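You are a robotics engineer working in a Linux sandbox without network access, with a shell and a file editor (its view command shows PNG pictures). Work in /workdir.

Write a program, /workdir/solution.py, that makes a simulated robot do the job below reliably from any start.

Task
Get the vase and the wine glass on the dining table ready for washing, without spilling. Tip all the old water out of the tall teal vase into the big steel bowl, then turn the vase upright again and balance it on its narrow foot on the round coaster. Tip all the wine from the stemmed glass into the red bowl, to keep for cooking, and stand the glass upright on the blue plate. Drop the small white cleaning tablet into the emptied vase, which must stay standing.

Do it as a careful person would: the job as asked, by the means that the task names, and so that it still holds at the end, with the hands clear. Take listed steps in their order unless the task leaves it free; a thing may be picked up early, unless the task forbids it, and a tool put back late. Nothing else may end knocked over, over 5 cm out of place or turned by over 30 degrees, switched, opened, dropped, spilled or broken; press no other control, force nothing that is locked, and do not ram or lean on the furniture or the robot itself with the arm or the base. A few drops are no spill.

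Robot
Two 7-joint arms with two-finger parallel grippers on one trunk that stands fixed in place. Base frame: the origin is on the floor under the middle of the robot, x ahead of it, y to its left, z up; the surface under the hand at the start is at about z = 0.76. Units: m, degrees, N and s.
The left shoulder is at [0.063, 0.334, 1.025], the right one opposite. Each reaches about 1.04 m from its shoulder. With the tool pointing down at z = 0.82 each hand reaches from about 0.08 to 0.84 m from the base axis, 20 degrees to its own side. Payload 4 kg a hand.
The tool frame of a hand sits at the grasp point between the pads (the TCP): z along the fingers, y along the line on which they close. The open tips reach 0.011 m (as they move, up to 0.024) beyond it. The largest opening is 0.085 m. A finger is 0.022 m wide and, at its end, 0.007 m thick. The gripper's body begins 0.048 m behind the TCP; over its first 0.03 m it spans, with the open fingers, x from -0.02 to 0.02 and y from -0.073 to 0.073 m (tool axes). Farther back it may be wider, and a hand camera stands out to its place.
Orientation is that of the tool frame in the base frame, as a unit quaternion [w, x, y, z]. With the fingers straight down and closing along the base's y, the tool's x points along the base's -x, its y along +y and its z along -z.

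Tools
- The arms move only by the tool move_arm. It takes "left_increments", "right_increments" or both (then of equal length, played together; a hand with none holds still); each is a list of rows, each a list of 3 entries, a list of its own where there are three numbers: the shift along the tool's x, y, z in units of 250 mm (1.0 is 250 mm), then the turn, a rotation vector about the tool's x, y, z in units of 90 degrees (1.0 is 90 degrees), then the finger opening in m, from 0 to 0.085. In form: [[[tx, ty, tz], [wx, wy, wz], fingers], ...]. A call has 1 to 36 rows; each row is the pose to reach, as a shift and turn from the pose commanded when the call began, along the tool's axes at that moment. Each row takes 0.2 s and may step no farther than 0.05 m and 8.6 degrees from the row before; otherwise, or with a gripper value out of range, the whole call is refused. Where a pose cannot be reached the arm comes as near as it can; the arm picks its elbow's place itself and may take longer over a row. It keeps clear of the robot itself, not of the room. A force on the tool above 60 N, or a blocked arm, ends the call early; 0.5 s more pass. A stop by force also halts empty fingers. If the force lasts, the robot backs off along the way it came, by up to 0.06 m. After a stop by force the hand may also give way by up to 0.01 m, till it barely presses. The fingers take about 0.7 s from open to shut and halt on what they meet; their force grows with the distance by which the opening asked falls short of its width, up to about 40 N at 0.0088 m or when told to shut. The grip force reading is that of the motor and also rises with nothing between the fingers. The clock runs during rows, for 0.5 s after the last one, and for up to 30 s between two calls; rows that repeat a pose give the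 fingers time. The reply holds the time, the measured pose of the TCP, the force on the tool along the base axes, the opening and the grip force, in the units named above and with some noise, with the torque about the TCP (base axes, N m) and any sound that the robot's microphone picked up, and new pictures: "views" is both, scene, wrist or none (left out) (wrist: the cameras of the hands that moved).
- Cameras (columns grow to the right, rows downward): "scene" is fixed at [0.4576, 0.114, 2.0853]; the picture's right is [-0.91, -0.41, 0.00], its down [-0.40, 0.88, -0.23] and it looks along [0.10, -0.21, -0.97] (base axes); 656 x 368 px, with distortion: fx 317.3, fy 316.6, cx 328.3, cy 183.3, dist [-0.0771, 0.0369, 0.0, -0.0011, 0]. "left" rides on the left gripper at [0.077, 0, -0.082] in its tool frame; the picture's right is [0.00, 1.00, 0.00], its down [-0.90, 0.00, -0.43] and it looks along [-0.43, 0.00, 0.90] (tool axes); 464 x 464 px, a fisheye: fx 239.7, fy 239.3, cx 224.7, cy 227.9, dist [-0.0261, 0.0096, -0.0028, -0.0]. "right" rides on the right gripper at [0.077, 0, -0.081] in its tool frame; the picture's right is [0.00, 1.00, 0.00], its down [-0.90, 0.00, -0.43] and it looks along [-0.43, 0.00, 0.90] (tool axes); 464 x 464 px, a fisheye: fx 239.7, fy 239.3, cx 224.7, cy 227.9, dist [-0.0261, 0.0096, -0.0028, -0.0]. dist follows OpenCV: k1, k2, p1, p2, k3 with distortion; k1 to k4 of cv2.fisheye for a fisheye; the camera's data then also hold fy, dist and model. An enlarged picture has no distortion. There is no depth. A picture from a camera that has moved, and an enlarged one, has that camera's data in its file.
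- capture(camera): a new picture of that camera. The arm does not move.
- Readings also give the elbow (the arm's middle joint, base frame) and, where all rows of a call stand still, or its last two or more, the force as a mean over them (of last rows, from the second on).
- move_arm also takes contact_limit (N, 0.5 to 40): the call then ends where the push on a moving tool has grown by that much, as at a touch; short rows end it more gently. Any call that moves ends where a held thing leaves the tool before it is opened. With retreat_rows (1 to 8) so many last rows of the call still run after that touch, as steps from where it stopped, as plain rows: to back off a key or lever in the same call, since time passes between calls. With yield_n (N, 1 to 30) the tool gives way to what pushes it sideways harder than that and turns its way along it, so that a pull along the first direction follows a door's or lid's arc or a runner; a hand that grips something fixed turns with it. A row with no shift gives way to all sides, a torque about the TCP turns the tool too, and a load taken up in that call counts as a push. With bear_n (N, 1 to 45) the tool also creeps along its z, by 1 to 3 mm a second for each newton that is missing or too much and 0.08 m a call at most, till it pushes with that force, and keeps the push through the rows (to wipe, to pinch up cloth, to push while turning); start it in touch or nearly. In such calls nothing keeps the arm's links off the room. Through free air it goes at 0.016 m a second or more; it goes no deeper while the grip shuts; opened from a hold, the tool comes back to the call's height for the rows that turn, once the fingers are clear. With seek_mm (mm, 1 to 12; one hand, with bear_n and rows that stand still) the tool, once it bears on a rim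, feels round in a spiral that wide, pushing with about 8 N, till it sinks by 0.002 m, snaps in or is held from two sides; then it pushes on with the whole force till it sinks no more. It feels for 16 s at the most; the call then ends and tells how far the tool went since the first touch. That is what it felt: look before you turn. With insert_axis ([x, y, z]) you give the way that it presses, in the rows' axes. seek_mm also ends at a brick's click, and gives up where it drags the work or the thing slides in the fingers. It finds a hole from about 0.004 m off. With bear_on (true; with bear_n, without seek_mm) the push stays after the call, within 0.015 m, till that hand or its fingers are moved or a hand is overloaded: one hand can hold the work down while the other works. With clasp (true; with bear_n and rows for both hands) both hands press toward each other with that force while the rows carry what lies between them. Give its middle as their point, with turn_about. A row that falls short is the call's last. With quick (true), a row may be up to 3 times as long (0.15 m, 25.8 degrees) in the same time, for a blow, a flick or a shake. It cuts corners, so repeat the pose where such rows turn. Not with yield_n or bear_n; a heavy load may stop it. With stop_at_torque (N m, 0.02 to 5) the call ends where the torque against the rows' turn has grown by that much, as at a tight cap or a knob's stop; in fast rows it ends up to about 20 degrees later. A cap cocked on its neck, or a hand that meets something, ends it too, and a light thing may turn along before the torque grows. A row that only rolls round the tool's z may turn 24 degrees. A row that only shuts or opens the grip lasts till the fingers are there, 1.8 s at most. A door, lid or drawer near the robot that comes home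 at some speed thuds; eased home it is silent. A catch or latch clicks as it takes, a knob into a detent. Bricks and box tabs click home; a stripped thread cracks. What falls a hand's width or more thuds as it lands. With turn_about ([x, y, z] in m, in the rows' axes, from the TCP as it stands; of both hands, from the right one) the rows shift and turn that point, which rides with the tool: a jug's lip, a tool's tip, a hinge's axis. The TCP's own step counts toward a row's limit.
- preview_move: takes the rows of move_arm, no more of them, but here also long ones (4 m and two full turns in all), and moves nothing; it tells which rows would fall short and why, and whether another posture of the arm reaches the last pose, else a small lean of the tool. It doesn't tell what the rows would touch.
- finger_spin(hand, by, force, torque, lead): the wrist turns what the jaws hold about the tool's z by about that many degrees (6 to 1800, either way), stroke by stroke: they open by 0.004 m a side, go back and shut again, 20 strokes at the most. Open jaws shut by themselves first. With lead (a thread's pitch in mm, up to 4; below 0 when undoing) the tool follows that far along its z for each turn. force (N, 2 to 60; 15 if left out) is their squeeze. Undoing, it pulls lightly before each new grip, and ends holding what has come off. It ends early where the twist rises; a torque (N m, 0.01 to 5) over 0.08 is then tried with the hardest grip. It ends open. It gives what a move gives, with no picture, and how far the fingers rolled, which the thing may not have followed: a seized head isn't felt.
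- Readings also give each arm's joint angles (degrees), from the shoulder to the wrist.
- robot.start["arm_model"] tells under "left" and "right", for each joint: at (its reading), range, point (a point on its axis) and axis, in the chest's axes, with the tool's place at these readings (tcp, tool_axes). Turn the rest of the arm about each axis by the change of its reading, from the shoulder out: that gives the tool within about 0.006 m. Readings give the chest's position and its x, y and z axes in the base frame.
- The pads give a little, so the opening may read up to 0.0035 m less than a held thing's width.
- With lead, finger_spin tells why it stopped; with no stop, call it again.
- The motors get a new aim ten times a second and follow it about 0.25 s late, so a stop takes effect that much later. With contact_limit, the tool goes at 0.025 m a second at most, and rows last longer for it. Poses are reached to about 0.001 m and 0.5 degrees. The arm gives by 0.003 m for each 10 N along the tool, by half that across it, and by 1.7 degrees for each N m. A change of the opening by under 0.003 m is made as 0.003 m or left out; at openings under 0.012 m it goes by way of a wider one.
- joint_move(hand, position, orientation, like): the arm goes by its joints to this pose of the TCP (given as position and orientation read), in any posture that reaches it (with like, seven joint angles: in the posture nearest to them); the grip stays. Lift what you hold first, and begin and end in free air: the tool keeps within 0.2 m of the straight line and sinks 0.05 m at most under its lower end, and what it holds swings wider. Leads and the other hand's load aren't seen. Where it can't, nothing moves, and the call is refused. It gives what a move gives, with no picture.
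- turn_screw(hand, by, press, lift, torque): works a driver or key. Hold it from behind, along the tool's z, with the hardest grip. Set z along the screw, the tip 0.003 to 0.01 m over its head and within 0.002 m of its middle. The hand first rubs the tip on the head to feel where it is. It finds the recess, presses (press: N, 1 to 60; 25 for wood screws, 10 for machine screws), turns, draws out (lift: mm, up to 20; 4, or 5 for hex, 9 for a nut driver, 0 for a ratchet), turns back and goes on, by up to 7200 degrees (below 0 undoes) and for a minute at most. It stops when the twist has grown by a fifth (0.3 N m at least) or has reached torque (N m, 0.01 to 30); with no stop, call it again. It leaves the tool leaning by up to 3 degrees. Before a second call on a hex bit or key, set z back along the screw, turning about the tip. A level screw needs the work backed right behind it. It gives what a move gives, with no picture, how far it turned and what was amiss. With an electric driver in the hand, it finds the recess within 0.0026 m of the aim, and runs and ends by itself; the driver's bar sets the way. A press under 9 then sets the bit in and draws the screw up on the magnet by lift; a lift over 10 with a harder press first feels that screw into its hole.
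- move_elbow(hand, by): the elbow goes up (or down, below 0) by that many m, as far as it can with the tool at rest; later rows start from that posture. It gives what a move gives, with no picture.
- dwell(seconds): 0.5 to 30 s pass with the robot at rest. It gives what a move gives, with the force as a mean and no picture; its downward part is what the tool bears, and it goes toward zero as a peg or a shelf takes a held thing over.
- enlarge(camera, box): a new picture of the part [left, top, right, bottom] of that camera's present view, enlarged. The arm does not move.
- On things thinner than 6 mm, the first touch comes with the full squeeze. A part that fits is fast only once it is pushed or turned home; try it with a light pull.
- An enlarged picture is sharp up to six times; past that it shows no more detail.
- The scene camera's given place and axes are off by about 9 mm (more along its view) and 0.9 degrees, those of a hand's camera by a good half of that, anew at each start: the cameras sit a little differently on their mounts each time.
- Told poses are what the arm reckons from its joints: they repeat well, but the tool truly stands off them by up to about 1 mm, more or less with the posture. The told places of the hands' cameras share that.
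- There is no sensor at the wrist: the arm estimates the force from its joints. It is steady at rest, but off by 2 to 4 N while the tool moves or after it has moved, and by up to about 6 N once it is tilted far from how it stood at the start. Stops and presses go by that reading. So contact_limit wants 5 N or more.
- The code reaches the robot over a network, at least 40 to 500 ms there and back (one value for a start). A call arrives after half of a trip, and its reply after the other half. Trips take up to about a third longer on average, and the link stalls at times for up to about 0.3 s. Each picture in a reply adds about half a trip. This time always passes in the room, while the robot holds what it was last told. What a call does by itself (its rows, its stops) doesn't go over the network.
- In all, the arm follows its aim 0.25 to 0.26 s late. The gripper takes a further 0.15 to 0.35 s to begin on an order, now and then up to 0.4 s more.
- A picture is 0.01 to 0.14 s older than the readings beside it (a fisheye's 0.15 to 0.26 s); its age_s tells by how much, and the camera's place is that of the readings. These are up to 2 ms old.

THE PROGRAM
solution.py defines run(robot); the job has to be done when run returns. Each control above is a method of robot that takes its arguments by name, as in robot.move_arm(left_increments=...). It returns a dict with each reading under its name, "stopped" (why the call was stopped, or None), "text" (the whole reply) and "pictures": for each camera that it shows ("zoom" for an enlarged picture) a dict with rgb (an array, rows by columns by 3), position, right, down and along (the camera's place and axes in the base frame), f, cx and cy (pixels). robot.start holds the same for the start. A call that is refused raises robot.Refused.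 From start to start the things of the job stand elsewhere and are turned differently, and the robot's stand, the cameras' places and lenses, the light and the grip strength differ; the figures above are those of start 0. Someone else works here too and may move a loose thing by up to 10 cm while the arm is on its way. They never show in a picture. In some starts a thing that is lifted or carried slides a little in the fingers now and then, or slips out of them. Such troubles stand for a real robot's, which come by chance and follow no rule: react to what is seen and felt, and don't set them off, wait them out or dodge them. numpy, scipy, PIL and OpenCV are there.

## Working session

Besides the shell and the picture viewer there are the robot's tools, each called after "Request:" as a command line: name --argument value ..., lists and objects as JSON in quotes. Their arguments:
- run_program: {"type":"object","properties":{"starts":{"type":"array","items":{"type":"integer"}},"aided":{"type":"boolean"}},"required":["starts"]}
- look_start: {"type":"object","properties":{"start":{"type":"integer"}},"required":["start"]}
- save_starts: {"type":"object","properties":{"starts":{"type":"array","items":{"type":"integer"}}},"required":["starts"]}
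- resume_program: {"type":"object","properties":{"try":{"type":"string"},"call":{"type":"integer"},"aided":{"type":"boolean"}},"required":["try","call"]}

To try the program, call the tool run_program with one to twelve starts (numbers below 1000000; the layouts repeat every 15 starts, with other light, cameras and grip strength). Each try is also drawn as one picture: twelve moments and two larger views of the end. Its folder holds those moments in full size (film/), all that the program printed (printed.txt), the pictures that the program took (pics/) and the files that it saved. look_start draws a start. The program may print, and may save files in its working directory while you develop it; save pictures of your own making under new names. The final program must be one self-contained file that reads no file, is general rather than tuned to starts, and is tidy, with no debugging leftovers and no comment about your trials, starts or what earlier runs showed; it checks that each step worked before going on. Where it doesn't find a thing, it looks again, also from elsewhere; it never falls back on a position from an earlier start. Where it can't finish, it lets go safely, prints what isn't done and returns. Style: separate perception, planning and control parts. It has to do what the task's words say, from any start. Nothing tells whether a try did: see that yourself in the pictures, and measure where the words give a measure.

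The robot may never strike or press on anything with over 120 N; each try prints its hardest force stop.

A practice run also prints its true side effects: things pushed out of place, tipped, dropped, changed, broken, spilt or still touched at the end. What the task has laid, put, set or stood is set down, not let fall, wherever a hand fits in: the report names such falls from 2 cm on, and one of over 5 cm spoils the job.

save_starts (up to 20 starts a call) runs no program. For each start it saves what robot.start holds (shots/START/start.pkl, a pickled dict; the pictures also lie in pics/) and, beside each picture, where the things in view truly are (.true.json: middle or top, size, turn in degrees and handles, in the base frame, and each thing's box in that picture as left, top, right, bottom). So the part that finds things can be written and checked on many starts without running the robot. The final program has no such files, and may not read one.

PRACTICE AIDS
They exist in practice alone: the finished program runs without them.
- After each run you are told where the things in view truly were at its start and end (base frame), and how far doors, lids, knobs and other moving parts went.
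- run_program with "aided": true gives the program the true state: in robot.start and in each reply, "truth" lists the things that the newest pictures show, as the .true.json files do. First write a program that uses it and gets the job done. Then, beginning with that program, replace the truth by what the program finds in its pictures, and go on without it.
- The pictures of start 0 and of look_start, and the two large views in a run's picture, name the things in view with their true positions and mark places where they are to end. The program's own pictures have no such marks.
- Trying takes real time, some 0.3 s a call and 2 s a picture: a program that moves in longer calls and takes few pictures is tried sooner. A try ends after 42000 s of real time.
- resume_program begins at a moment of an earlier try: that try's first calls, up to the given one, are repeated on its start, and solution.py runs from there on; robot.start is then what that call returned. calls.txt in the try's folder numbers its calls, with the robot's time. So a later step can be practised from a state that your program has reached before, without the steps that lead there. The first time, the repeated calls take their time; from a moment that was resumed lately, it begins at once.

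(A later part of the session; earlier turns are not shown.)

```bash
cd /workdir && cat dev/build.sh dev/log.py dev/mock.py dev/mk.sh dev/tr.sh dev/load.py dev/overlay.py dev/par.sh dev/ev4.py dev/notruth.py dev/truth.py
```

```text
#!/bin/bash
# usage: dev/build.sh [job file]   (default: the real job)
cd /workdir
P=src/b_perception.py; [ -f $P ] || P=
cat src/a_common.py $P src/c_kin.py src/d_plan.py src/e_rig.py ${@:-src/f_job.py} > solution.py


# ---- development only: logging, and the truth in place of perception when USE_TRUTH ----
import pickle, traceback
NAMES={'tall vase':VASE,'steel mixing bowl':STEEL_BOWL,'coaster':COASTER,'wine glass':GLASS,'popcorn bowl':RED_BOWL,'waffle plate':PLATE,'dishwasher tablet':TABLET}
LOG={'views':[],'calls':[]}
def run(robot):
    np.set_printoptions(precision=3,suppress=True,linewidth=200)
    state={'truth':{},'job':None}; trace=open('trace.txt','w')
    def say(*a): print(*a,file=trace); trace.flush()
    def absorb(reply):
        for t in reply.get('truth') or []:
            if t['name'] in NAMES:
                sh=NAMES[t['name']]; old=state['truth'].get(sh.name); state['truth'][sh.name]=t; j=state['job']
                held=j and ((j.hold and j.hold.chore.vessel is sh) or (sh is TABLET and (j.tablet_in_hand or j.tablet_dropped)))
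                if old and not held and np.linalg.norm(np.subtract(old['centre'],t['centre']))>.006:
                    m=f"TRUTH MOVED {sh.name} {old['centre']} -> {t['centre']} tilt {t['tilt']} at {j.rig.readings['time']}"; print(m); say(m)
    views_of=Eyes.views_of
    def logged_views(self,reply):
        absorb(reply); vs=views_of(self,reply); j=state['job']; r=j.rig.readings if j else robot.start
        for v in vs:
            v.index=len(LOG['views']); LOG['views'].append(dict(camera=v.camera,picture=v.picture,truth=dict(state['truth']),readings={k:x for k,x in r.items() if k not in('pictures','text','truth')}))
        return vs
    Eyes.views_of=logged_views
    real={n:getattr(Eyes,n,None) for n in ('find','track','calibrate')}
    def true_pose(shape):
        t=state['truth'].get(shape.name)
        return t and shift(*t['centre'][:2],t['foot_top_z'][0])@turn('z',t['yaw'] if shape is TABLET else 0)
    def find(self,shape,views,places,*a,**k):
        tp=true_pose(shape); before={s.name:p for s,p in places.items()}
        r=tp if USE_TRUTH else real['find'](self,shape,views,places,*a,**k)
        LOG['calls'].append(('find',shape.name,[v.index for v in views],before,r))
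        say('   find',shape.name,[v.index for v in views],None if r is None else r[:3,3],'' if r is None or tp is None else f'err {((r-tp)[:3,3]*1000).round(1)}')
        return r
    def track(self,shape,views,guess,*a,**k):
        r=guess if USE_TRUTH else real['track'](self,shape,views,guess,*a,**k)
        LOG['calls'].append(('track',shape.name,[v.index for v in views],guess,r)); t=state['truth'].get(shape.name)
        say('   track',shape.name,[v.index for v in views],None if r is None else np.round(pose_gap(guess,r),4),'' if r is None or not t else f"err {(((r@shift(z=shape.height/2))[:3,3]-t['centre'])*1000).round(1)}")
        return r
    def calibrate(self,views):
        LOG['calls'].append(('calibrate',None,[v.index for v in views],None,None))
        if not USE_TRUTH: real['calibrate'](self,views); say('mounts',self.mounts)
    Eyes.find,Eyes.track,Eyes.calibrate=find,track,calibrate
    call=Rig.call
    def logged_call(self,name,**k):
        try: call(self,name,**k)
        except Failed as e: say('  !!',name,e); raise
        finally:
            absorb(self.readings); j=state['job']
            where='>'.join(f.name for f in traceback.extract_stack() if f.name in vars(Job) and f.name not in('run','attempt'))
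            hs=[h for h in HANDS if k.get('hand')==h or h+'_increments' in k]
            m=f"{self.readings['time']:.1f} {where} {name} "+' '.join(f"{h} {self.pose(h)[:3,3]} J{self.joints(h).round().astype(int)} op {self.read(h,'opening')} {self.read(h,'grasp_force')} F{self.read(h,'force')}" for h in hs)
            if j.hold:
                T=self.pose(j.hold.hand); t=state['truth'].get(j.hold.chore.vessel.name); m+=f' twist {self.twist(j.hold.hand):.2f}'
                if t: m+=f" | tilt {t['tilt']} in hand {np.round(T[:3,:3].T@(t['centre']-T[:3,3])*1000)}"
            say(m)
    Rig.call=logged_call
    try:
        state['job']=job=Job(robot); job.run()
    finally:
        LOG['start']={k:v for k,v in robot.start.items() if k!='pictures'}
        for v in LOG['views']:
            v['picture']=dict(v['picture']); v['picture']['rgb']=cv2.imencode('.png',np.asarray(v['picture']['rgb'],np.uint8))[1]
        pickle.dump(LOG,open('log.pkl','wb'))
"""Kinematic mock: python3 dev/mock.py first last [mode]; mode 0 = real layouts, 1 = things jittered, 2 = + moved on the way"""
exec(open('/workdir/dev/load.py').read())
exec(compile(open('/workdir/src/f_job.py').read(),'/workdir/src/f_job.py','exec'))
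import traceback
def free(P,sh,xy,gap=.02):
    if not(.35<xy[0]<.92 and -.62<xy[1]<.42): return False
    return all(np.linalg.norm(P[o][:2,3]-xy)>o.widest+sh.widest+gap for o in P if o is not sh)
class Mock:
    class Refused(Exception): pass
    def __init__(s,seed,mode):
        th,st=layout(seed%20,globals()); s.rng=np.random.default_rng(seed)
        s.P={k:shift(*v,TABLE_Z) for k,v in th.items()}; s.P[TABLET]=s.P[TABLET]@turn('z',s.rng.uniform(0,180))
        if mode:
            for sh in s.P: s.jitter(sh,.05)
        s.move_at=s.rng.uniform(10,200,3) if mode>1 else []
        s.arms={h:Kinematics(st,h) for h in HANDS}; s.q={h:np.array(st[h+'_joint angles'],float) for h in HANDS}
        s.op={h:OPEN for h in HANDS}; s.held={}; s.t=0; s.worst={}; s.notes=[]; s.pics=0; s.calls=0; s.twist=0; s.falls={}
        s.start=dict(st); s.start.update(s.reply()); s.start['pictures']={}
    def jitter(s,sh,r):
        for _ in range(50):
            a=s.rng.uniform(0,7); d=s.rng.uniform(r/2,r)*np.array([np.cos(a),np.sin(a)])
            if free(s.P,sh,s.P[sh][:2,3]+d): s.P[sh]=shift(*d)@s.P[sh]; return True
    def reply(s):
        r={'stopped':None,'time':s.t}; s.calls+=1
        for h in HANDS:
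            T=s.arms[h].forward(s.q[h])[0]
            r.update({h+'_position':T[:3,3],h+'_orientation':np.roll(Rotation.from_matrix(T[:3,:3]).as_quat(),1),h+'_joint angles':s.q[h],h+'_opening':s.op[h],h+'_grasp_force':20. if h in s.held else 0,h+'_force':np.array([0,0,-9. if h in s.held and s.held[h][0] is VASE else 0]),h+'_wrist_torque':np.zeros(3)})
            if h in s.held and s.held[h][0] is VASE:
                l=np.linalg.inv(s.P[VASE])@s.arms[other(h)].forward(s.q[other(h)])[0]
                r[h+'_wrist_torque']=T[:3,2]*max(0,VASE.radius(l[2,3])+.011-np.hypot(*l[:2,3]))*70
        return r
    def where(s): return '>'.join(f.name for f in traceback.extract_stack() if f.name in vars(Job) and f.name not in('run','attempt','do_chore'))
    def note(s,key,v,w):
        if v<s.worst.get(key,(9,))[0]: s.worst[key]=(round(float(v),3),w,round(s.t))
    def step(s,w):
        sp={}
        for h in HANDS:
            T=s.arms[h].forward(s.q[h])[0]; o=s.op[h]/2
            tip=.011+.013*(1-(s.op[h]/OPEN)**2)
            fing=np.array([(x,sg*(o+y),z,r) for sg in(1,-1) for x in(-.007,.007) for y,z,r in((.004,tip-.004,.004),(.005,tip-.02,.005),(.012,tip-.045,.01))])
            sp[h]=s.arms[h].spheres(s.q[h],fing)
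            if h in s.held: s.P[s.held[h][0]]=T@s.held[h][1]
            s.note('ceil',CEILING_Z+.04-(sp[h][:,2]+sp[h][:,3]).max(),w)
            s.note('room',clearance(sp[h][:-12],np.array(SURROUNDINGS[:2]+[(1.08,0,.11,1.04)]+SURROUNDINGS[3:])),w)
        s.note('arms',separation(sp['left'],sp['right']),w)
        held={v[0]:h for h,v in s.held.items()}
        def dist(sh,pts):
            l=transform(np.linalg.inv(s.P[sh]),pts[:,:3]); hh=np.linspace(0,sh.height,30); r=np.hypot(l[:,0],l[:,1])
            d=np.hypot(np.maximum(r[:,None]-sh.radius(hh),0),l[:,2:3]-hh).min(1); return (d-pts[:,3]).min()
        for sh in s.P:
            for h in HANDS:
                if held.get(sh)==h: continue
                target=('close_in' in w or 'let_go' in w or 'empty' in w or 'pick' in w or 'tablet' in w) and sh in(VASE,GLASS,TABLET)
                if not ((sh is VASE and ('lay_fingers' in w or 'tip_out' in w or w.endswith('empty'))and sh in held) or (sh in(VASE,GLASS) and ('let_go' in w or 'pick_up' in w) and np.linalg.norm(s.arms[h].forward(s.q[h])[0][:2,3]-s.P[sh][:2,3])<.03)): s.note('thing',dist(sh,sp[h][:-12] if target else sp[h]),w+' '+h+' '+sh.name)
            for v in held:
                if v is not sh and v is not TABLET and not('set_down' in w and sh in(COASTER,PLATE)):
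                    s.note('load',dist(sh,place_spheres(s.P[v]@heading(0,0,0,0),vessel_spheres(v))),w+' '+v.name+' '+sh.name)
        for ch in (WATER,WINE):
            T=s.P[ch.vessel]; tilt=np.degrees(np.arccos(np.clip(T[2,2],-1,1)))
            if 65<tilt:
                dn=np.array([0,0,-1.])+T[:3,2]*T[2,2]; lip=(T@shift(z=ch.vessel.height))[:3,3]+dn/np.linalg.norm(dn)*ch.vessel.rim
                s.falls.setdefault(ch.vessel.name,[]).append((tilt,lip[2]-TABLE_Z-ch.bowl.height,np.linalg.norm(lip[:2]-s.P[ch.bowl][:2,3])))
        for i,t in enumerate(s.move_at):
            if s.t>t:
                s.move_at[i]=1e9; sh=THINGS[s.rng.integers(7)]
                if sh not in held and free(s.P,sh,s.P[sh][:2,3],0) and 'tip_out' not in w:
                    old=s.P[sh]; s.jitter(sh,.1)
                    if min(dist(sh,sp[h]) for h in HANDS)<.05: s.P[sh]=old
                    else: s.notes.append(f'moved {sh.name} in {w}')
    def move_arm(s,left_increments=None,right_increments=None,contact_limit=None,**k):
        rows={h:r for h,r in zip(HANDS,(left_increments,right_increments)) if r}; w=s.where()
        T0={h:s.arms[h].forward(s.q[h])[0] for h in rows}; n=len(next(iter(rows.values()))); assert 1<=n<=36
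        G={}
        for h,r in rows.items():
            G[h]=[T0[h]]
            for t,v,f in r:
                D=shift(*np.array(t)*.25); D[:3,:3]=Rotation.from_rotvec(np.array(v)*90,degrees=True).as_matrix(); G[h].append(T0[h]@D)
                d,a=pose_gap(G[h][-2],G[h][-1]); assert d<=.05 and a<=8.6 and 0<=f<=OPEN,(d,a,f,w)
        stop=None
        for i in range(n):
            dt=.2; short=False
            for h in rows:
                A=s.arms[h]; q=A.follow(s.q[h],G[h][i+1][None,None],6)[0,0]
                if (np.minimum(q-A.low,A.high-q)+ELBOW_RELIEF).min()<0 or pose_gap(A.forward(q)[0],G[h][i+1])[0]>.003:
                    s.notes.append(f'SHORT {h} {w} {q.round()}'); short=True
                else: s.q[h]=q
                if contact_limit: dt=max(dt,pose_gap(G[h][i],G[h][i+1])[0]/.025)
                f=rows[h][i][2]; T=G[h][i+1]
                if h not in s.held:
                    s.op[h]=f
                    for sh,hh,wd in ((VASE,.274,.078),(GLASS,.121,.074),(TABLET,.026,.026)):
                        if sh in s.P and np.linalg.norm((s.P[sh]@shift(z=hh)-T)[:3,3])<.022 and sh not in [v[0] for v in s.held.values()]:
                            if sh is TABLET and abs(T[:3,1]@s.P[sh][:3,0])>.7: wd=.036
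                            if f<wd: s.held[h]=(sh,np.linalg.inv(T)@s.P[sh],wd); s.op[h]=wd
                elif f>s.held[h][2]:
                    sh=s.held.pop(h)[0]; s.op[h]=f
                    if sh is TABLET: s.notes.append(f'tablet off {np.linalg.norm((s.P[sh]-s.P[VASE])[:2,3]):.3f}'); del s.P[sh]
            s.t+=dt; s.step(w)
            for h in rows:
                if contact_limit and h in s.held and s.held[h][0] is not TABLET:
                    T=s.P[s.held[h][0]]; fl=max([0]+[o.floor for o in (COASTER,PLATE) if np.linalg.norm((s.P[o]-T)[:2,3])<.05])
                    if T[2,3]<TABLE_Z+fl: stop='force'
            if short or stop: break
        s.t+=.9; r=s.reply(); r['stopped']=stop; return r
    def joint_move(s,hand,position,orientation,like):
        A=s.arms[hand]; tr=np.linspace(s.q[hand],like,15); p=A.forward(tr)[0][:,:3,3]; w=s.where()
        line=np.linspace(p[0],p[-1],50)
        if np.linalg.norm(p[:,None]-line,axis=-1).min(1).max()>.2 or p[:,2].min()<min(p[0,2],p[-1,2])-.05: raise s.Refused('no way')
        assert (np.minimum(tr[-1]-A.low,A.high-tr[-1])+ELBOW_RELIEF).min()>=0,(tr[-1],w)
        for q in tr: s.q[hand]=q; s.t+=(1.5+abs(tr[-1]-tr[0]).max()/22)/15; s.step(w)
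        return s.reply()
    def dwell(s,seconds): s.t+=seconds+.3; return s.reply()
class MockEyes:
    def __init__(s,robot): s.robot=robot
    def views_of(s,r): return []
    def capture(s,c): s.robot.pics+=len(c); s.robot.t+=.4*len(c); return []
    def calibrate(s,v): pass
    def find(s,shape,views,places,*a,**k):
        T=s.robot.P.get(shape)
        return T if T is None or shape is TABLET else shift(*T[:3,3])
    def track(s,shape,views,guess,*a,**k): return guess
    def sees_tablet_in(s,*a): return TABLET not in s.robot.P
Eyes=MockEyes
if __name__=='__main__':
    mode=int(sys.argv[3]) if len(sys.argv)>3 else 0
    for seed in range(int(sys.argv[1]),int(sys.argv[2])):
        m=Mock(seed,mode); t0=time.time()
        try: run(m)
        except Exception: traceback.print_exc()
        fl={k:np.array(v) for k,v in m.falls.items()}
        print(seed,f't {m.t:.0f} calls {m.calls} pics {m.pics} cpu {time.time()-t0:.0f}',*[f"{k[:4]} tilt {v[:,0].max():.0f} h {v[:,1].max():.2f}/{v[v[:,0]>80,1].max():.2f}/{v[v[:,0]>95,1].max():.2f} off {v[:,2].max():.3f}" for k,v in fl.items()],{k:v for k,v in m.worst.items() if v[0]<.012},m.notes,flush=True)
#!/bin/bash
export OMP_NUM_THREADS=1 OPENBLAS_NUM_THREADS=1; cd /workdir; m=$(( ($1+$2)/2 ))
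(python3 dev/mock.py $1 $m $3 > /tmp/a.txt 2>&1 & python3 dev/mock.py $m $2 $3 > /tmp/b.txt 2>&1; wait); cat /tmp/a.txt /tmp/b.txt | sed "s/'tablet off 0.00.'//" | cut -c1-${W:-420}
#!/bin/bash
# dev/tr.sh run t0 t1 : compact trace
grep -v '^   ' /workdir/runs/*$1/trace.txt | awk -v a=${2:-0} -v b=${3:-9999} '{ if ($1+0>0) t=$1+0; if (t>=a && t<=b) print }' | sed -E 's/do_chore>//; s/move_arm//; s/^([0-9.]+) [a-z_>]*>([a-z_]+) /\1 \2 /; s/J\[[^]]*\]//g; s/; the commanded.*//; s/  */ /g; s/\. / /g' | cut -c1-${W:-200}
import sys, os, glob, json, pickle, time
sys.path.insert(0,'/workdir/dev')
for f in ('a_common','b_perception','c_kin','d_plan','e_rig'): exec(compile(open(f'/workdir/src/{f}.py').read(),f'/workdir/src/{f}.py','exec'))
from lay import layout
np.set_printoptions(precision=3,suppress=True,linewidth=200)
NAMES={'tall vase':VASE,'steel mixing bowl':STEEL_BOWL,'coaster':COASTER,'wine glass':GLASS,'popcorn bowl':RED_BOWL,'waffle plate':PLATE,'dishwasher tablet':TABLET}
def save(fn,im): cv2.imwrite(fn,np.nan_to_num(im).clip(0,255).astype(np.uint8)[...,::-1] if im.ndim==3 else np.nan_to_num(im).clip(0,255).astype(np.uint8))
BYNAME={s.name:s for s in THINGS}
def load(run,cal=True):
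    L=pickle.load(open(glob.glob(f'/workdir/runs/*{run}/log.pkl')[-1],'rb')); vs=[]
    for v in L['views']: v['picture']['rgb']=cv2.imdecode(v['picture']['rgb'],1)
    class R: start=dict(L['start'],pictures={v['camera']:v['picture'] for v in L['views'][:3]})
    eyes=Eyes(R); mounts=eyes.mounts
    for i,v in enumerate(L['views']):
        w=View(v['camera'],v['picture'],mounts); w.truth=v['truth']; w.readings=v['readings']; w.index=i; vs.append(w)
    fn=f'/workdir/dev/cache/{run}.pkl'
    if cal and os.path.exists(fn): mounts.update(pickle.load(open(fn,'rb')))
    elif cal:
        eyes.calibrate([vs[i] for i in [c for c in L['calls'] if c[0]=='calibrate'][0][2]]); pickle.dump(mounts,open(fn,'wb'))
    return vs,L['calls'],eyes
def sheet(fn,ims,cols,size=None,labels=None):
    out=[]
    for i,im in enumerate(ims):
        im=np.nan_to_num(im).clip(0,255).astype(np.uint8)
        if im.ndim==2: im=np.dstack([im]*3)
        if size:
            s=size/max(im.shape[:2]); im=cv2.resize(im,None,fx=s,fy=s,interpolation=cv2.INTER_AREA if s<1 else cv2.INTER_CUBIC)[:size,:size]; im=np.pad(im,((0,size-im.shape[0]),(0,size-im.shape[1]),(0,0)))
        im=np.ascontiguousarray(im)
        if labels is not None:
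            cv2.putText(im,str(labels[i]),(2,12),0,.42,(0,0,0),3); cv2.putText(im,str(labels[i]),(2,12),0,.42,(255,255,0),1)
        out.append(im)
    out+=[out[0]*0]*(-len(out)%cols); save(fn,np.vstack([np.hstack(out[i:i+cols]) for i in range(0,len(out),cols)]))
RUNS=[d.split('/')[-2] for d in sorted(glob.glob('/workdir/runs/*/log.pkl')) if d.split('/')[-2]>'014']
def true_pose(v,shape):
    t=v.truth[shape.name]; return shift(*t['centre'][:2],t['foot_top_z'][0])@turn('z',t['yaw'] if shape is TABLET else 0)
def vtool(v):
    r=v.readings; T=shift(*r[v.camera+'_position']); T[:3,:3]=Rotation.from_quat(np.roll(r[v.camera+'_orientation'],-1)).as_matrix(); return T
View.rgb=property(lambda s:np.dstack(s.planes))
View.colours=lambda s,p:np.moveaxis(s.sample(s.project(p)),0,-1)
exec(open('/workdir/dev/load.py').read())
def crop(v,shape,pose,size=400,pad=1.25):
    """undistorted virtual pinhole crop looking at the thing; returns image and projector"""
    eye=v.pose[:3,3]; c=(pose@shift(z=shape.height/2))[:3,3]; f=c-eye; d=np.linalg.norm(f); f/=d
    r=np.cross(f,pose[:3,2]); r/=np.linalg.norm(r); dn=np.cross(f,r)
    R=pad*max(shape.widest,shape.height/2*abs(dn@pose[:3,2])+shape.widest*abs(f@pose[:3,2]))
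    a=np.linspace(-R,R,size)
    im=v.colours(c+a[None,:,None]*r+a[:,None,None]*dn)
    def proj(p):
        q=p-eye; s=d/(q@f); return np.stack([(q@r*s+R),(q@dn*s+R)],-1)/(2*R)*(size-1)
    return np.ascontiguousarray(np.nan_to_num(im).clip(0,255).astype(np.uint8)),proj
def draw(v,shape,pose,size=400,pad=1.25,col=(0,255,0),im=None,proj=None):
    if im is None: im,proj=crop(v,shape,pose,size,pad)
    m=np.zeros(im.shape[:2],np.uint8); a=np.linspace(0,2*np.pi,60)
    if shape is TABLET:
        P=proj(transform(pose,[(x*.018,y*.013,z) for z in(0,.016) for x,y in((1,1),(1,-1),(-1,-1),(-1,1))])).astype(np.int32)
        cv2.polylines(im,[cv2.convexHull(P)],True,col,1); return im
    for h in np.linspace(0,shape.height,200):
        P=proj(transform(pose,np.column_stack([shape.radius(h)*np.cos(a),shape.radius(h)*np.sin(a),0*a+h])))
        cv2.fillPoly(m,[P.round().astype(np.int32)],1)
    for c in cv2.findContours(m,cv2.RETR_EXTERNAL,cv2.CHAIN_APPROX_NONE)[0]:
        for p in c[::4,0]: im[p[1],p[0]]=col
    for p in P.round().astype(int): cv2.circle(im,tuple(int(x) for x in p),0,col,-1)
    return im
#!/bin/bash
# dev/par.sh script : runs script on all logged runs, two at a time
export OMP_NUM_THREADS=1 OPENBLAS_NUM_THREADS=1; cd /workdir
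ls runs/*/log.pkl | cut -d/ -f2 | awk -v a=${FROM:-014} '$1>a' | xargs -P2 -n1 python3 "$@" 2>&1 | tail -${N:-12}
exec(open('/workdir/dev/overlay.py').read())
POW=float(os.environ.get('POW',.5))
for run in sys.argv[1:]:
    vs,calls,eyes=load(run); out={}; ims=[]; lab=[]
    for kind,name,idx,guess,res in calls:
        if kind!='track': continue
        sh=BYNAME[name]; V=[vs[i] for i in idx]; t=V[-1].truth[name]; rd=V[0].readings
        T=min((tool_pose(rd,h) for h in HANDS),key=lambda T:np.linalg.norm((guess@shift(z=sh.height)-T)[:3,3])); t0=time.time()
        r=eyes.track(sh,V,guess,T); dt=time.time()-t0
        if r is None: out.setdefault(name,[]).append(f'{idx[0]}:None'); continue
        e=T[:3,:3].T@((r@shift(z=sh.height/2))[:3,3]-t['centre'])*1000
        out.setdefault(name,[]).append(f"{idx[0]}:({e[0]:.0f},{e[1]:.0f},{e[2]:.0f}) {np.degrees(np.arccos(r[2,2])):.1f}/{t['tilt']} s{support(V,sh,r[None])[0]:.1f}|")
    for k,v in out.items(): print(k[:4],run[9:].ljust(2),*v)
USE_TRUTH=False
USE_TRUTH=True
```

```bash
cd /workdir && ls runs/ && ls runs/015_start5 && cat dev/e9.py && head -c 1500 runs/015_start5/trace.txt
```

```text
002_start10
003_start10
004_start10
004_start25
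004_start40
004_start55
005_start25
005_start40
005_start55
006_start1
006_start2
006_start3
007_start25
009_start25
010_start25
011_start25
012_start25
013_start25
014_start12
014_start40
015_start0
015_start1
015_start13
015_start2
015_start3
015_start4
015_start5
015_start6
016_start5
017_start5
018_start5
019_start5
calls.txt
film
film.png
log.pkl
pics
printed.txt
solution.py
trace.txt

H,W,DEPTH=0.106,0.045,0.0
def run(robot):
    np.set_printoptions(precision=3,suppress=True,linewidth=200)
    rig=Rig(robot); h='right'
    def tr(): return [t for t in rig.readings['truth'] if t['name']=='wine glass'][0]
    def sh(tag):
        t=tr(); T=rig.pose(h)
        print(tag,rig.readings['time'],T[:3,3],'tilt',t['tilt'],t['centre'],t['foot_top_z'],'op',rig.read(h,'opening'),rig.read(h,'grasp_force'),'F',rig.read(h,'force'),np.round(T[:3,:3].T@(t['centre']-T[:3,3])*1000))
    sh(0)
    T=rig.pose(h); T[:3,3]=(*tr()['centre'][:2],TABLE_Z+H); T=T@shift(z=DEPTH)
    rig.move(h,T@shift(z=-.08),CAREFUL); rig.move(h,T,CAREFUL); robot.capture(camera=h)
    rig.grip(h,W); sh('grip'); robot.capture(camera=h)
    for i in range(14):
        try: rig.send({h:[np.linalg.inv(rig.pose(h))@shift(z=.009)@rig.pose(h)]})
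        except Failed as e: print(e)
        sh(i)
    robot.capture(camera=h)
    for i in range(4): rig.wait(1); sh('w')
2.8 survey joint_move left [0.433 0.242 1.258] J[  4   5   5  66 -18 101 101] op 0.0853 0.0 F[ 2.  -1.3 -0.5]
6.9 survey joint_move right [ 0.357 -0.345  1.268] J[ 20  -8  32  74 -11 104 113] op 0.0853 0.1 F[-1.6  0.1 -0.2]
10.2 survey joint_move left [0.42 0.41 1.29] J[-39  -8   2  81 -34  89  61] op 0.0853 0.1 F[ 1.8  0.5 -1.1]
14.2 survey joint_move right [ 0.42 -0.49  1.29] J[-36   0  16  73 -37  96  70] op 0.0853 0.1 F[-1.   0.9 -0.8]
   find steel bowl [0, 1, 2, 3, 4, 5, 6, 7] [ 0.733 -0.167  0.76 ] err [0. 0. 0.]
   find red bowl [0, 1, 2, 3, 4, 5, 6, 7] [ 0.691 -0.55   0.76 ] err [0. 0. 0.]
   find blue plate [0, 1, 2, 3, 4, 5, 6, 7] [ 0.41  -0.486  0.76 ] err [0. 0. 0.]
   find coaster [0, 1, 2, 3, 4, 5, 6, 7] [ 0.497 -0.188  0.76 ] err [0. 0. 0.]
   find vase [0, 1, 2, 3, 4, 5, 6, 7] [0.657 0.128 0.76 ] err [0. 0. 0.]
   find wine glass [0, 1, 2, 3, 4, 5, 6, 7] [ 0.402 -0.309  0.76 ] err [0. 0. 0.]
   find tablet [0, 1, 2, 3, 4, 5, 6, 7] [0.526 0.098 0.76 ] err [0. 0. 0.]
25.1 do_chore>pick_up>close_in>travel joint_move right [0.574 0.12  1.18 ] J[ 64  33   0  97 -69 -66  46] op 0.0853 0.1 F[-0.1  1.   0.2]
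26.8 do_chore>pick_up>close_in>travel move_arm right [0.574 0.121 1.121] J[ 64  38   1  99 -66 -70  38] op 0.0853 0.0 F[0.7 0.1 0.2]
   find vase [8, 9] [0.657 0.128 0.76 ] err [0. 0. 0.]
31.6 do_chore>pick_up>close_in move_arm right [0.574 0.12  1.034] J[ 65  48   1 102 -63 -74  26] op 0.0853 0.1 F[ 0.5 -1.8  0.4]
   find vase [10] [0.657 0.128 0.76 ] err [0. 0.
```

```bash
cd /workdir && for r in 015_start0 015_start1 015_start4 015_start5 015_start6; do echo == $r; cat runs/$r/printed.txt | cut -c1-260; done; grep -h '!!' runs/01[45]*/trace.txt | sed -E 's/[0-9.]+/N/g' | sort | uniq -c
```

```text
== 015_start0
Starting this step again: stopped in row 4 (left hand): the force on the tool passed its limit at 60 N (the readings are from after the stop); the commanded pose is now the measured one
Starting this step again: the tablet has left the fingers
== 015_start1
TRUTH MOVED vase [0.408, 0.026, 0.914] -> [0.403, 0.023, 0.912] tilt 0 at 134.5
Starting this step again: stopped in row 7 (right hand): the held thing left the tool; the commanded pose is now the measured one
TRUTH MOVED wine glass [0.569, -0.299, 0.856] -> [0.563, -0.298, 0.856] tilt 2 at 182.1
TRUTH MOVED wine glass [0.568, -0.297, 0.856] -> [0.564, -0.303, 0.856] tilt 2 at 197.0
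TRUTH MOVED wine glass [0.564, -0.303, 0.856] -> [0.568, -0.298, 0.856] tilt 2 at 197.0
TRUTH MOVED wine glass [0.564, -0.297, 0.856] -> [0.564, -0.304, 0.856] tilt 2 at 199.6
TRUTH MOVED wine glass [0.553, -0.48, 0.861] -> [0.547, -0.483, 0.86] tilt 0 at 261.6
== 015_start4
TRUTH MOVED vase [0.529, -0.121, 0.914] -> [0.537, -0.125, 0.912] tilt 0 at 151.2
Starting this step again: the vase is not on the coaster
TRUTH MOVED wine glass [0.456, -0.509, 0.861] -> [0.451, -0.518, 0.86] tilt 0 at 322.8
== 015_start5
Starting this step again: stopped in row 6 (right hand): the held thing left the tool; the commanded pose is now the measured one
Starting this step again: stopped in row 7 (right hand): the held thing left the tool; the commanded pose is now the measured one
TRUTH MOVED wine glass [0.378, -0.301, 0.856] -> [0.383, -0.306, 0.856] tilt 2 at 233.6
TRUTH MOVED wine glass [0.383, -0.306, 0.856] -> [0.377, -0.302, 0.856] tilt 2 at 233.6
TRUTH MOVED wine glass [0.377, -0.302, 0.856] -> [0.381, -0.309, 0.856] tilt 2 at 240.7
TRUTH MOVED wine glass [0.383, -0.306, 0.856] -> [0.377, -0.302, 0.856] tilt 2 at 242.9
TRUTH MOVED wine glass [0.377, -0.303, 0.856] -> [0.38, -0.309, 0.856] tilt 2 at 249.0
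Starting this step again: stopped in row 6 (right hand): the held thing left the tool; the commanded pose is now the measured one
Starting this step again: the fingers missed the wine glass
Starting this step again: the fingers missed the wine glass
Starting this step again: the fingers missed the wine glass
== 015_start6
TRUTH MOVED vase [0.55, -0.07, 0.914] -> [0.56, -0.071, 0.912] tilt 0 at 131.6
Starting this step again: the vase is not on the coaster
     34   !! joint_move joint_move was refused: it found no way there; nothing moved
      5   !! move_arm stopped in row N (left hand): the force on the tool changed by as much as was asked; the commanded pose now lies on the row's line, as far along as the tool got
      1   !! move_arm stopped in row N (left hand): the force on the tool passed its limit at N N (the readings are from after the stop); the commanded pose is now the measured one
     20   !! move_arm stopped in row N (right hand): the force on the tool changed by as much as was asked; the commanded pose now lies on the row's line, as far along as the tool got
      4   !! move_arm stopped in row N (right hand): the held thing left the tool; the commanded pose is now the measured one
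```

```bash
cd /workdir && W=210 dev/tr.sh 015_start1 0 215
```

```text
2.8 survey joint_move left [0.424 0.246 1.256] op 0.0852 0.0 F[ 0.3 -1.7 0.1]
5.6 survey joint_move right [ 0.412 -0.298 1.249] op 0.0852 0.1 F[-0.4 -2.6 -2 ]
8.9 survey joint_move left [0.42 0.41 1.29] op 0.0852 0.0 F[ 1.3 0.3 -1.7]
11.7 survey joint_move right [ 0.419 -0.489 1.29 ] op 0.0852 0.0 F[-0.7 -1.5 -2.7]
23.9 travel joint_move left [0.618 0.302 1.18 ] op 0.0852 0.1 F[ 0.2 2.7 -1.9]
25.6 travel left [0.617 0.303 1.12 ] op 0.0852 0.0 F[ 0.8 1.7 -1.1]
30.6 close_in left [0.617 0.303 1.033] op 0.0852 0.0 F[-0.7 0.6 -1.9]
33.3 close_in left [0.64 0.276 1.034] op 0.0852 0.0 F[-0.5 4.1 -2.4]
36.5 close_in left [0.673 0.237 1.035] op 0.0852 0.1 F[ 0.1 3.8 -3 ]
38.1 close_in left [0.672 0.237 1.033] op 0.0852 0.1 F[ 0.7 2.3 -2.6]
39.8 pick_up left [0.672 0.237 1.034] op 0.0777 28.8 F[-0.7 2.6 -2.5]
41.7 pick_up left [0.673 0.238 1.056] op 0.0777 29.4 F[ 0.4 2.6 -2.2] twist 0.16 | tilt 0 in hand [-151 1 -3.]
47.6 carry left [0.531 0.074 1.188] op 0.0771 29.3 F[ 0.9 2.7 -12 ] twist -0.08 | tilt 2 in hand [-155 1 3.]
52.5 carry left [ 0.326 -0.025 1.067] op 0.0771 28.5 F[-1.7 1.4 -9 ] twist -0.10 | tilt 2 in hand [-155 0 3.]
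54.0 carry left [ 0.328 -0.025 1.069] op 0.0771 28.9 F[ -1.1 2 -10.1] twist 0.09 | tilt 2 in hand [-155 1 2.]
56.9 empty right [ 0.421 -0.49 1.29 ] op 0.0 23.5 F[ 1 -1 -2.9] twist 0.05 | tilt 2 in hand [-154 1 3.]
67.4 travel joint_move right [ 0.403 -0.115 1.18 ] op 0.0 23.1 F[ 2 -1.9 -1 ] twist -0.07 | tilt 2 in hand [-154 0 2.]
70.5 travel right [ 0.401 -0.116 0.871] op 0.0 23.5 F[ 1.7 -3.2 -3.3] twist -0.02 | tilt 2 in hand [-154 1 3.]
72.8 empty right [ 0.411 -0.037 0.855] op 0.0 23.0 F[ 1.3 -3.7 -3.2] twist 0.05 | tilt 2 in hand [-154 1 3.]
74.7 lay_fingers_on right [ 0.392 -0.034 0.854] op 0.0 23.6 F[ 1.5 -1.4 -2.5] twist -0.21 | tilt 2 in hand [-154 1 2.]
75.8 lay_fingers_on dwell twist -0.26 | tilt 2 in hand [-154 1 3.]
77.3 lay_fingers_on right [ 0.388 -0.034 0.854] op 0.0 23.6 F[ 5.5 -3.5 -4.8] twist -0.60 | tilt 3 in hand [-155 1 2.]
78.5 lay_fingers_on dwell twist -0.62 | tilt 3 in hand [-155 0 3.]
82.4 tip_out left [ 0.507 -0.058 1.02 ] op 0.0771 28.8 F[-6.6 5.1 -5.8] right [ 0.388 -0.034 0.832] op 0.0 23.1 F[ 5.9 -5 -7.3] twist -0.21 | tilt 51 in hand [-154 1 4.]
87.7 tip_out left [ 0.59 -0.071 1.014] op 0.0771 28.7 F[-6.5 2.8 -0.8] right [ 0.387 -0.034 0.929] op 0.0 23.5 F[ 5.4 -2.3 -12.3] twist 0.01 | tilt 86 in hand [-154 1 4.]
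92.6 tip_out left [ 0.599 -0.073 0.991] op 0.0771 28.5 F[2 2.7 0.3] right [ 0.385 -0.033 1.043] op 0.0 23.3 F[ -1.3 -1.3 -11.6] twist -0.38 | tilt 121 in hand [-154 1 3.]
97.2 tip_out dwell twist -0.47 | tilt 121 in hand [-154 2 2.]
104.7 tip_out left [ 0.325 -0.024 1.067] op 0.0771 29.4 F[-2.1 3 -8.7] right [ 0.387 -0.032 0.857] op 0.0 23.9 F[ 3.9 -3.9 -5.4] twist -0.47 | tilt 3 in hand [-155 4 3.]
107.2 empty right [ 0.402 -0.116 0.869] op 0.0 23.6 F[ 1.2 -4.3 -2.8] twist 0.08 | tilt 3 in hand [-155 3 3.]
110.4 travel right [ 0.401 -0.115 1.181] op 0.0 23.4 F[ 0.2 -3 -3 ] twist 0.07 | tilt 3 in hand [-155 3 4.]
118.7 travel joint_move right [ 0.42 -0.49 1.29] op 0.0 23.2 F[-0.6 -1.5 -2.3] twist -0.08 | tilt 3 in hand [-155 3 3.]
120.9 park right [ 0.42 -0.49 1.29] op 0.0852 0.1 F[-0.6 -1.6 -2.2] twist -0.08 | tilt 3 in hand [-155 3 3.]
124.8 carry left [0.412 0.028 1.1 ] op 0.0771 29.2 F[-3.3 1.7 -9.6] twist -0.04 | tilt 3 in hand [-155 4 4.]
126.4 carry left [0.411 0.028 1.101] op 0.0771 29.4 F[ -2.2 2.1 -10.6] twist -0.06 | tilt 3 in hand [-155 4 4.]
129.3 set_down left [0.411 0.028 1.069] op 0.0771 29.3 F[-0.9 0.5 0.5] twist -0.11 | tilt 2 in hand [-155 4 4.]
 !! stopped in row 4 (left hand): the force on the tool changed by as much as was asked
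130.8 set_down left [0.412 0.028 1.069] op 0.0771 29.2 F[-1 0.6 -2.6] twist 0.02 | tilt 3 in hand [-155 4 4.]
 !! stopped in row 5 (left hand): the force on the tool changed by as much as was asked
132.4 set_down left [0.412 0.028 1.069] op 0.0771 28.8 F[-1.8 0.8 -3.9] twist 0.06 | tilt 2 in hand [-155 4 3.]
TRUTH MOVED vase [0.408, 0.026, 0.914] -> [0.403, 0.023, 0.912] tilt 0 at 134.5
134.5 let_go left [0.412 0.028 1.069] op 0.0852 0.1 F[-2.4 1.8 -0.2]
137.6 let_go left [0.423 0.092 1.069] op 0.0852 0.0 F[-2.3 -1.1 -0.8]
142.7 travel left [0.423 0.093 1.181] op 0.0852 0.1 F[-0.3 1 -1.9]
147.3 travel joint_move left [0.419 0.41 1.29 ] op 0.0852 0.0 F[ 0.4 0.6 -1.9]
150.7 travel joint_move right [ 0.536 -0.377 1.179] op 0.0852 0.0 F[ 0.7 -3.6 -5 ]
153.0 travel right [ 0.535 -0.376 1.02 ] op 0.0852 0.1 F[-0.4 -1.2 -3.7]
159.1 close_in right [ 0.535 -0.377 0.902] op 0.0852 0.1 F[-0.3 -1.2 -4.8]
161.8 close_in right [ 0.553 -0.347 0.893] op 0.0852 0.1 F[ 2.4 -2.7 -4.9]
165.0 close_in right [ 0.577 -0.305 0.881] op 0.0852 0.1 F[ 0.9 -2.4 -2.9]
166.6 close_in right [ 0.577 -0.305 0.881] op 0.0852 0.0 F[ 1 -3.2 -4 ]
168.8 pick_up right [ 0.577 -0.306 0.881] op 0.0753 17.5 F[ 0.5 -3.2 -4 ]
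170.7 pick_up right [ 0.577 -0.305 0.901] op 0.0753 16.8 F[ 1 -2.1 -6.4] twist 0.29 | tilt 0 in hand [-25 -0 7.]
 !! stopped in row 7 (right hand): the held thing left the tool
173.4 carry right [ 0.577 -0.305 0.99 ] op 0.0687 0.1 F[ 0.8 -2.3 -3.9] twist 0.26 | tilt 2 in hand [-130 -9 32.]
174.7 recover left [0.42 0.41 1.29] op 0.0852 0.2 F[ 0.1 1.4 -1.8] twist 0.30 | tilt 2 in hand [-130 -11 32.]
176.3 recover right [ 0.577 -0.305 0.99 ] op 0.0852 0.0 F[ 0.9 -2.4 -3.5] twist 0.29 | tilt 2 in hand [-131 -13 27.]
178.7 travel right [ 0.577 -0.305 1.18 ] op 0.0852 0.1 F[ 1.8 -0.8 -4.4]
182.1 travel joint_move right [ 0.42 -0.49 1.29] op 0.0852 0.1 F[ 0.2 -1.2 -2 ]
TRUTH MOVED wine glass [0.569, -0.299, 0.856] -> [0.563, -0.298, 0.856] tilt 2 at 182.1
188.6 travel joint_move right [ 0.514 -0.366 1.18 ] op 0.0852 0.1 F[ 1.3 -1.7 -3.8]
190.8 travel right [ 0.515 -0.365 1.019] op 0.0852 0.1 F[ 0.3 -0.9 -2 ]
TRUTH MOVED wine glass [0.568, -0.297, 0.856] -> [0.564, -0.303, 0.856] tilt 2 at 197.0
197.0 close_in right [ 0.521 -0.364 0.901] op 0.0852 0.0 F[ 0.8 -1.8 -5 ]
TRUTH MOVED wine glass [0.564, -0.303, 0.856] -> [0.568, -0.298, 0.856] tilt 2 at 197.0
199.6 close_in right [ 0.541 -0.338 0.892] op 0.0852 0.0 F[ 0.1 -0.3 -4.2]
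TRUTH MOVED wine glass [0.564, -0.297, 0.856] -> [0.564, -0.304, 0.856] tilt 2 at 199.6
202.5 close_in right [ 0.564 -0.304 0.88 ] op 0.0852 0.0 F[ 1.6 -2.4 -3.5]
204.3 close_in right [ 0.565 -0.301 0.881] op 0.0852 0.1 F[ 1.1 -3.1 -4.2]
206.1 pick_up right [ 0.565 -0.301 0.881] op 0.0771 23.5 F[-0.6 -3.6 -3.7]
208.0 pick_up right [ 0.565 -0.301 0.901] op 0.0771 22.6 F[ 1.2 -2.8 -7.2] twist 0.47 | tilt 0 in hand [-43 -1 14.]
214.3 carry right [ 0.837 -0.423 1.001] op 0.0759 16.6 F[ 0.8 -2.6 -4.6] twist 0.18 | tilt 3 in hand [-45 -2 13.]
```

```bash
cd /workdir && for r in runs/014_* runs/015_*; do echo == $r; grep -v '^   ' $r/trace.txt | awk '/pick_up move_arm.*in hand/ {print "  lift ", $0} /bring_to_bowl>carry.*in hand/ {c=$0} /put_on_stand>carry_over>carry.*in hand/ {l=$0} /let_go/ { if (c) print "  carry", c; if (l) print "  hover", l; l=""; c=""}' | sed -E 's/do_chore[^ ]* move_arm//; s/J\[[^]]*\]//; s/  +/ /g; s/\. / /g' | grep -E 'hand \[ ?-1[0-9][0-9]' | cut -c1-150; done
```

```text
== runs/014_start12
 lift 46.1 right [0.363 0.189 1.054] op 0.0785 20.8 F[ -1.5 1.1 -10.1] twist -0.10 | tilt 0 in hand [-129 -0 -2.]
 carry 55.1 right [ 0.401 -0.074 1.231] op 0.0785 20.4 F[ -1.3 0 -10.8] twist -0.27 | tilt 1 in hand [-129 -0 -3.]
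 hover 129.8 right [ 0.325 -0.053 1.101] op 0.0785 20.8 F[-0.7 1.6 -8 ] twist -0.15 | tilt 1 in hand [-129 1 -3.]
== runs/014_start40
 lift 40.9 right [0.65 0.269 1.054] op 0.078 25.7 F[ -2.5 0.3 -10.3] twist 0.09 | tilt 0 in hand [-129 -1 -1.]
 carry 49.0 right [ 0.475 -0.003 1.074] op 0.078 25.5 F[ -3.4 0.7 -12.2] twist 0.07 | tilt 0 in hand [-130 -1 -3.]
 hover 122.0 right [ 0.416 -0.059 1.101] op 0.0772 25.5 F[-1.7 1.2 -8.9] twist 0.14 | tilt 1 in hand [-130 -2 -4.]
== runs/015_start0
 lift 45.1 right [0.386 0.094 1.054] op 0.0789 39.8 F[-1.6 -1.9 -7.4] twist 0.11 | tilt 0 in hand [-129 -1 -2.]
 carry 51.5 right [ 0.4 -0.049 1.145] op 0.0789 39.9 F[ 0.8 -0.8 -7.9] twist 0.08 | tilt 0 in hand [-129 0 -3.]
 hover 129.8 right [ 0.422 -0.095 1.101] op 0.078 40.2 F[-0.6 -2.2 -6.6] twist -0.03 | tilt 1 in hand [-130 -1 -7.]
== runs/015_start1
 lift 41.7 left [0.673 0.238 1.056] op 0.0777 29.4 F[ 0.4 2.6 -2.2] twist 0.16 | tilt 0 in hand [-151 1 -3.]
 carry 54.0 left [ 0.328 -0.025 1.069] op 0.0771 28.9 F[ -1.1 2 -10.1] twist 0.09 | tilt 2 in hand [-155 1 2.]
 hover 126.4 left [0.411 0.028 1.101] op 0.0771 29.4 F[ -2.2 2.1 -10.6] twist -0.06 | tilt 3 in hand [-155 4 4.]
== runs/015_start13
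 lift 42.5 right [0.461 0.177 1.054] op 0.0775 22.4 F[ -3.4 1.5 -10.7] twist -0.37 | tilt 0 in hand [-130 0 -2.]
 carry 49.9 right [0.451 0.093 1.074] op 0.0775 22.3 F[ 0.2 -0.3 -9.8] twist -0.03 | tilt 1 in hand [-129 2 -3.]
 hover 131.3 right [ 0.458 -0.07 1.101] op 0.0769 23.1 F[-1.9 0.8 -8.1] twist -0.68 | tilt 1 in hand [-130 -3 -1.]
== runs/015_start2
 lift 48.8 right [0.513 0.016 1.054] op 0.0776 32.8 F[ -3.1 -2.9 -12.8] twist -0.15 | tilt 0 in hand [-129 1 -1.]
 carry 64.2 right [ 0.418 -0.11 1.131] op 0.0776 33.1 F[ 0.1 -1.5 -12.1] twist 0.51 | tilt 0 in hand [-130 1 -2.]
 hover 147.2 right [ 0.321 -0.134 1.101] op 0.0772 32.7 F[ -0.2 -1.4 -10.6] twist 0.33 | tilt 1 in hand [-129 -1 -3.]
== runs/015_start3
 lift 40.2 left [0.688 0.227 1.054] op 0.0779 36.7 F[ -0.2 4.3 -11.9] twist 0.17 | tilt 0 in hand [-130 0 -0.]
 carry 51.5 left [0.352 0.053 1.07 ] op 0.0779 36.5 F[ -0.3 4.8 -11.6] twist -0.03 | tilt 0 in hand [-129 0 -1.]
 hover 122.1 left [0.443 0.023 1.101] op 0.0776 36.8 F[ -1 5.3 -10.7] twist 0.07 | tilt 1 in hand [-129 1 -3.]
== runs/015_start4
 lift 45.9 right [0.524 0.041 1.054] op 0.0775 21.6 F[ -1.1 3.1 -10.7] twist -0.11 | tilt 0 in hand [-129 -0 -1.]
 carry 54.6 right [ 0.485 -0.043 1.074] op 0.0775 21.7 F[ -2.6 1.2 -13.3] twist -0.29 | tilt 1 in hand [-130 1 -3.]
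 hover 139.9 right [ 0.528 -0.121 1.101] op 0.0769 21.8 F[-0.1 2.3 -7.8] twist -0.12 | tilt 4 in hand [-136 -1 1.]
 lift 204.3 left [ 0.54 -0.127 1.06 ] op 0.0781 22.1 F[-0.2 -2.5 -6.3] twist -0.17 | tilt 0 in hand [-129 1 -2.]
 hover 209.1 left [ 0.528 -0.12 1.101] op 0.0781 22.1 F[ 0.1 1.2 -6.8] twist -0.06 | tilt 0 in hand [-129 1 -1.]
== runs/015_start5
 lift 42.7 right [0.66 0.128 1.055] op 0.0795 38.0 F[ 1.4 -3.2 0.1] twist 0.15 | tilt 1 in hand [-150 3 -2.]
 lift 94.3 right [0.661 0.125 1.053] op 0.0789 38.1 F[ 0.4 -1.2 -11.9] twist 0.13 | tilt 0 in hand [-128 1 -1.]
 carry 107.4 right [ 0.423 -0.111 1.13 ] op 0.0789 37.5 F[ 1.2 2.7 -7.7] twist 0.44 | tilt 0 in hand [-130 -0 -4.]
 hover 182.6 right [ 0.497 -0.186 1.101] op 0.078 38.0 F[ 0.4 -0.5 -10.1] twist 0.49 | tilt 1 in hand [-130 -2 -4.]
 carry 262.4 right [ 0.376 -0.303 0.98 ] op 0.0693 0.0 F[-0.4 1.1 -1.9] twist 0.24 | tilt 28 in hand [-102 -18 89.]
== runs/015_start6
 lift 39.9 right [0.377 0.241 1.061] op 0.0771 0.1 F[-0.4 -1.4 2.6] twist -0.17 | tilt 0 in hand [-156 -0 -2.]
 carry 45.7 right [0.453 0.009 1.074] op 0.0771 29.3 F[-0.8 -3 -9 ] twist 0.03 | tilt 4 in hand [-154 -0 8.]
 hover 124.1 right [ 0.541 -0.068 1.102] op 0.0771 28.3 F[-1.5 -1.6 -8.7] twist 0.22 | tilt 4 in hand [-155 -3 9.]
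 lift 172.6 left [ 0.559 -0.072 1.061] op 0.0775 28.4 F[-0.9 0.1 -8.9] twist -0.00 | tilt 1 in hand [-130 -1 -0.]
 hover 176.4 left [ 0.54 -0.07 1.101] op 0.0775 28.6 F[ 0.6 -0.7 -9.3] twist -0.03 | tilt 0 in hand [-129 -1 -1.]
```

```bash
cd /workdir && POW=.5 N=30 dev/par.sh dev/ev4.py | grep ^vase | cut -c1-400
```

```text
vase 40 13:(-1,1,4) 2.1/0 s0.6| 16:(-2,3,3) 1.5/0 s0.8| 19:(-1,-1,-1) 50.3/50 s1.0| 21:(-2,3,3) 0.6/1 s0.8| 24:(-1,0,-3) 2.4/1 s1.1|
vase 12 13:(-3,-1,7) 3.5/0 s0.7| 16:(-2,-0,1) 0.4/1 s0.8| 19:(-0,1,-1) 48.6/49 s1.0| 21:(-2,-1,1) 0.2/1 s0.5| 24:(-1,-2,1) 0.4/1 s0.7|
vase 0  13:(0,2,0) 0.6/0 s0.7| 16:(-0,1,-1) 0.6/0 s1.0| 19:(0,0,1) 49.8/50 s1.0| 21:(0,1,-0) 2.1/1 s1.0| 24:(-0,1,-1) 2.4/1 s1.2|
vase 1  13:(-1,-3,-1) 1.1/0 s1.1| 16:(-2,1,-2) 1.1/2 s1.0| 19:(-2,5,3) 52.2/51 s0.8| 21:(6,-2,1) 2.6/3 s1.1| 24:(-1,-1,-3) 1.8/3 s1.2|
vase 13 13:(-1,-1,-2) 0.9/0 s0.7| 16:(-1,0,-0) 1.0/1 s0.8| 19:(-1,1,-0) 49.0/49 s0.9| 21:(-0,-1,-2) 1.9/1 s0.9| 24:(0,2,-0) 0.4/1 s1.1|
vase 2  13:(-2,0,1) 1.3/0 s0.7| 16:(-0,-1,1) 0.3/0 s0.8| 19:(-0,-0,-0) 49.2/49 s0.9| 21:(0,-1,-1) 1.5/1 s0.8| 24:(1,-0,1) 0.5/1 s0.8|
vase 3  13:(-0,-2,-2) 0.9/0 s1.0| 16:(-0,0,-1) 0.4/0 s1.0| 19:(0,2,1) 50.2/49 s1.0| 21:(-1,-0,0) 0.3/1 s0.9| 24:(-0,-1,1) 0.2/1 s1.3|
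vase 4  13:(-1,-2,7) 3.4/0 s0.6| 16:(-1,-1,-0) 0.6/1 s0.9| 19:(-1,-1,1) 49.0/49 s1.0| 21:(-2,-1,3) 0.7/1 s0.7| 24:(-2,1,-3) 0.4/4 s0.6| 38:(-1,-1,0) 0.4/0 s0.9| 41:(-1,-2,0) 0.9/0 s0.9|
vase 5  13:(-1,0,2) 1.4/1 s0.6| 24:(-1,-0,1) 0.9/0 s0.7| 27:(-2,1,2) 0.5/0 s1.1| 30:(-0,2,2) 48.5/49 s1.0| 32:(-1,1,0) 0.5/1 s1.1| 35:(-1,1,-0) 1.2/1 s1.1|
vase 6  13:(-2,0,-2) 0.6/0 s0.6| 16:(0,-1,-0) 3.9/4 s1.1| 19:(1,-0,0) 50.4/50 s1.0| 21:(1,-1,-3) 2.6/3 s1.1| 24:(0,2,0) 4.1/4 s1.0| 38:(-0,-1,2) 1.8/1 s0.9| 41:(-0,-1,-0) 1.1/0 s1.0|
```

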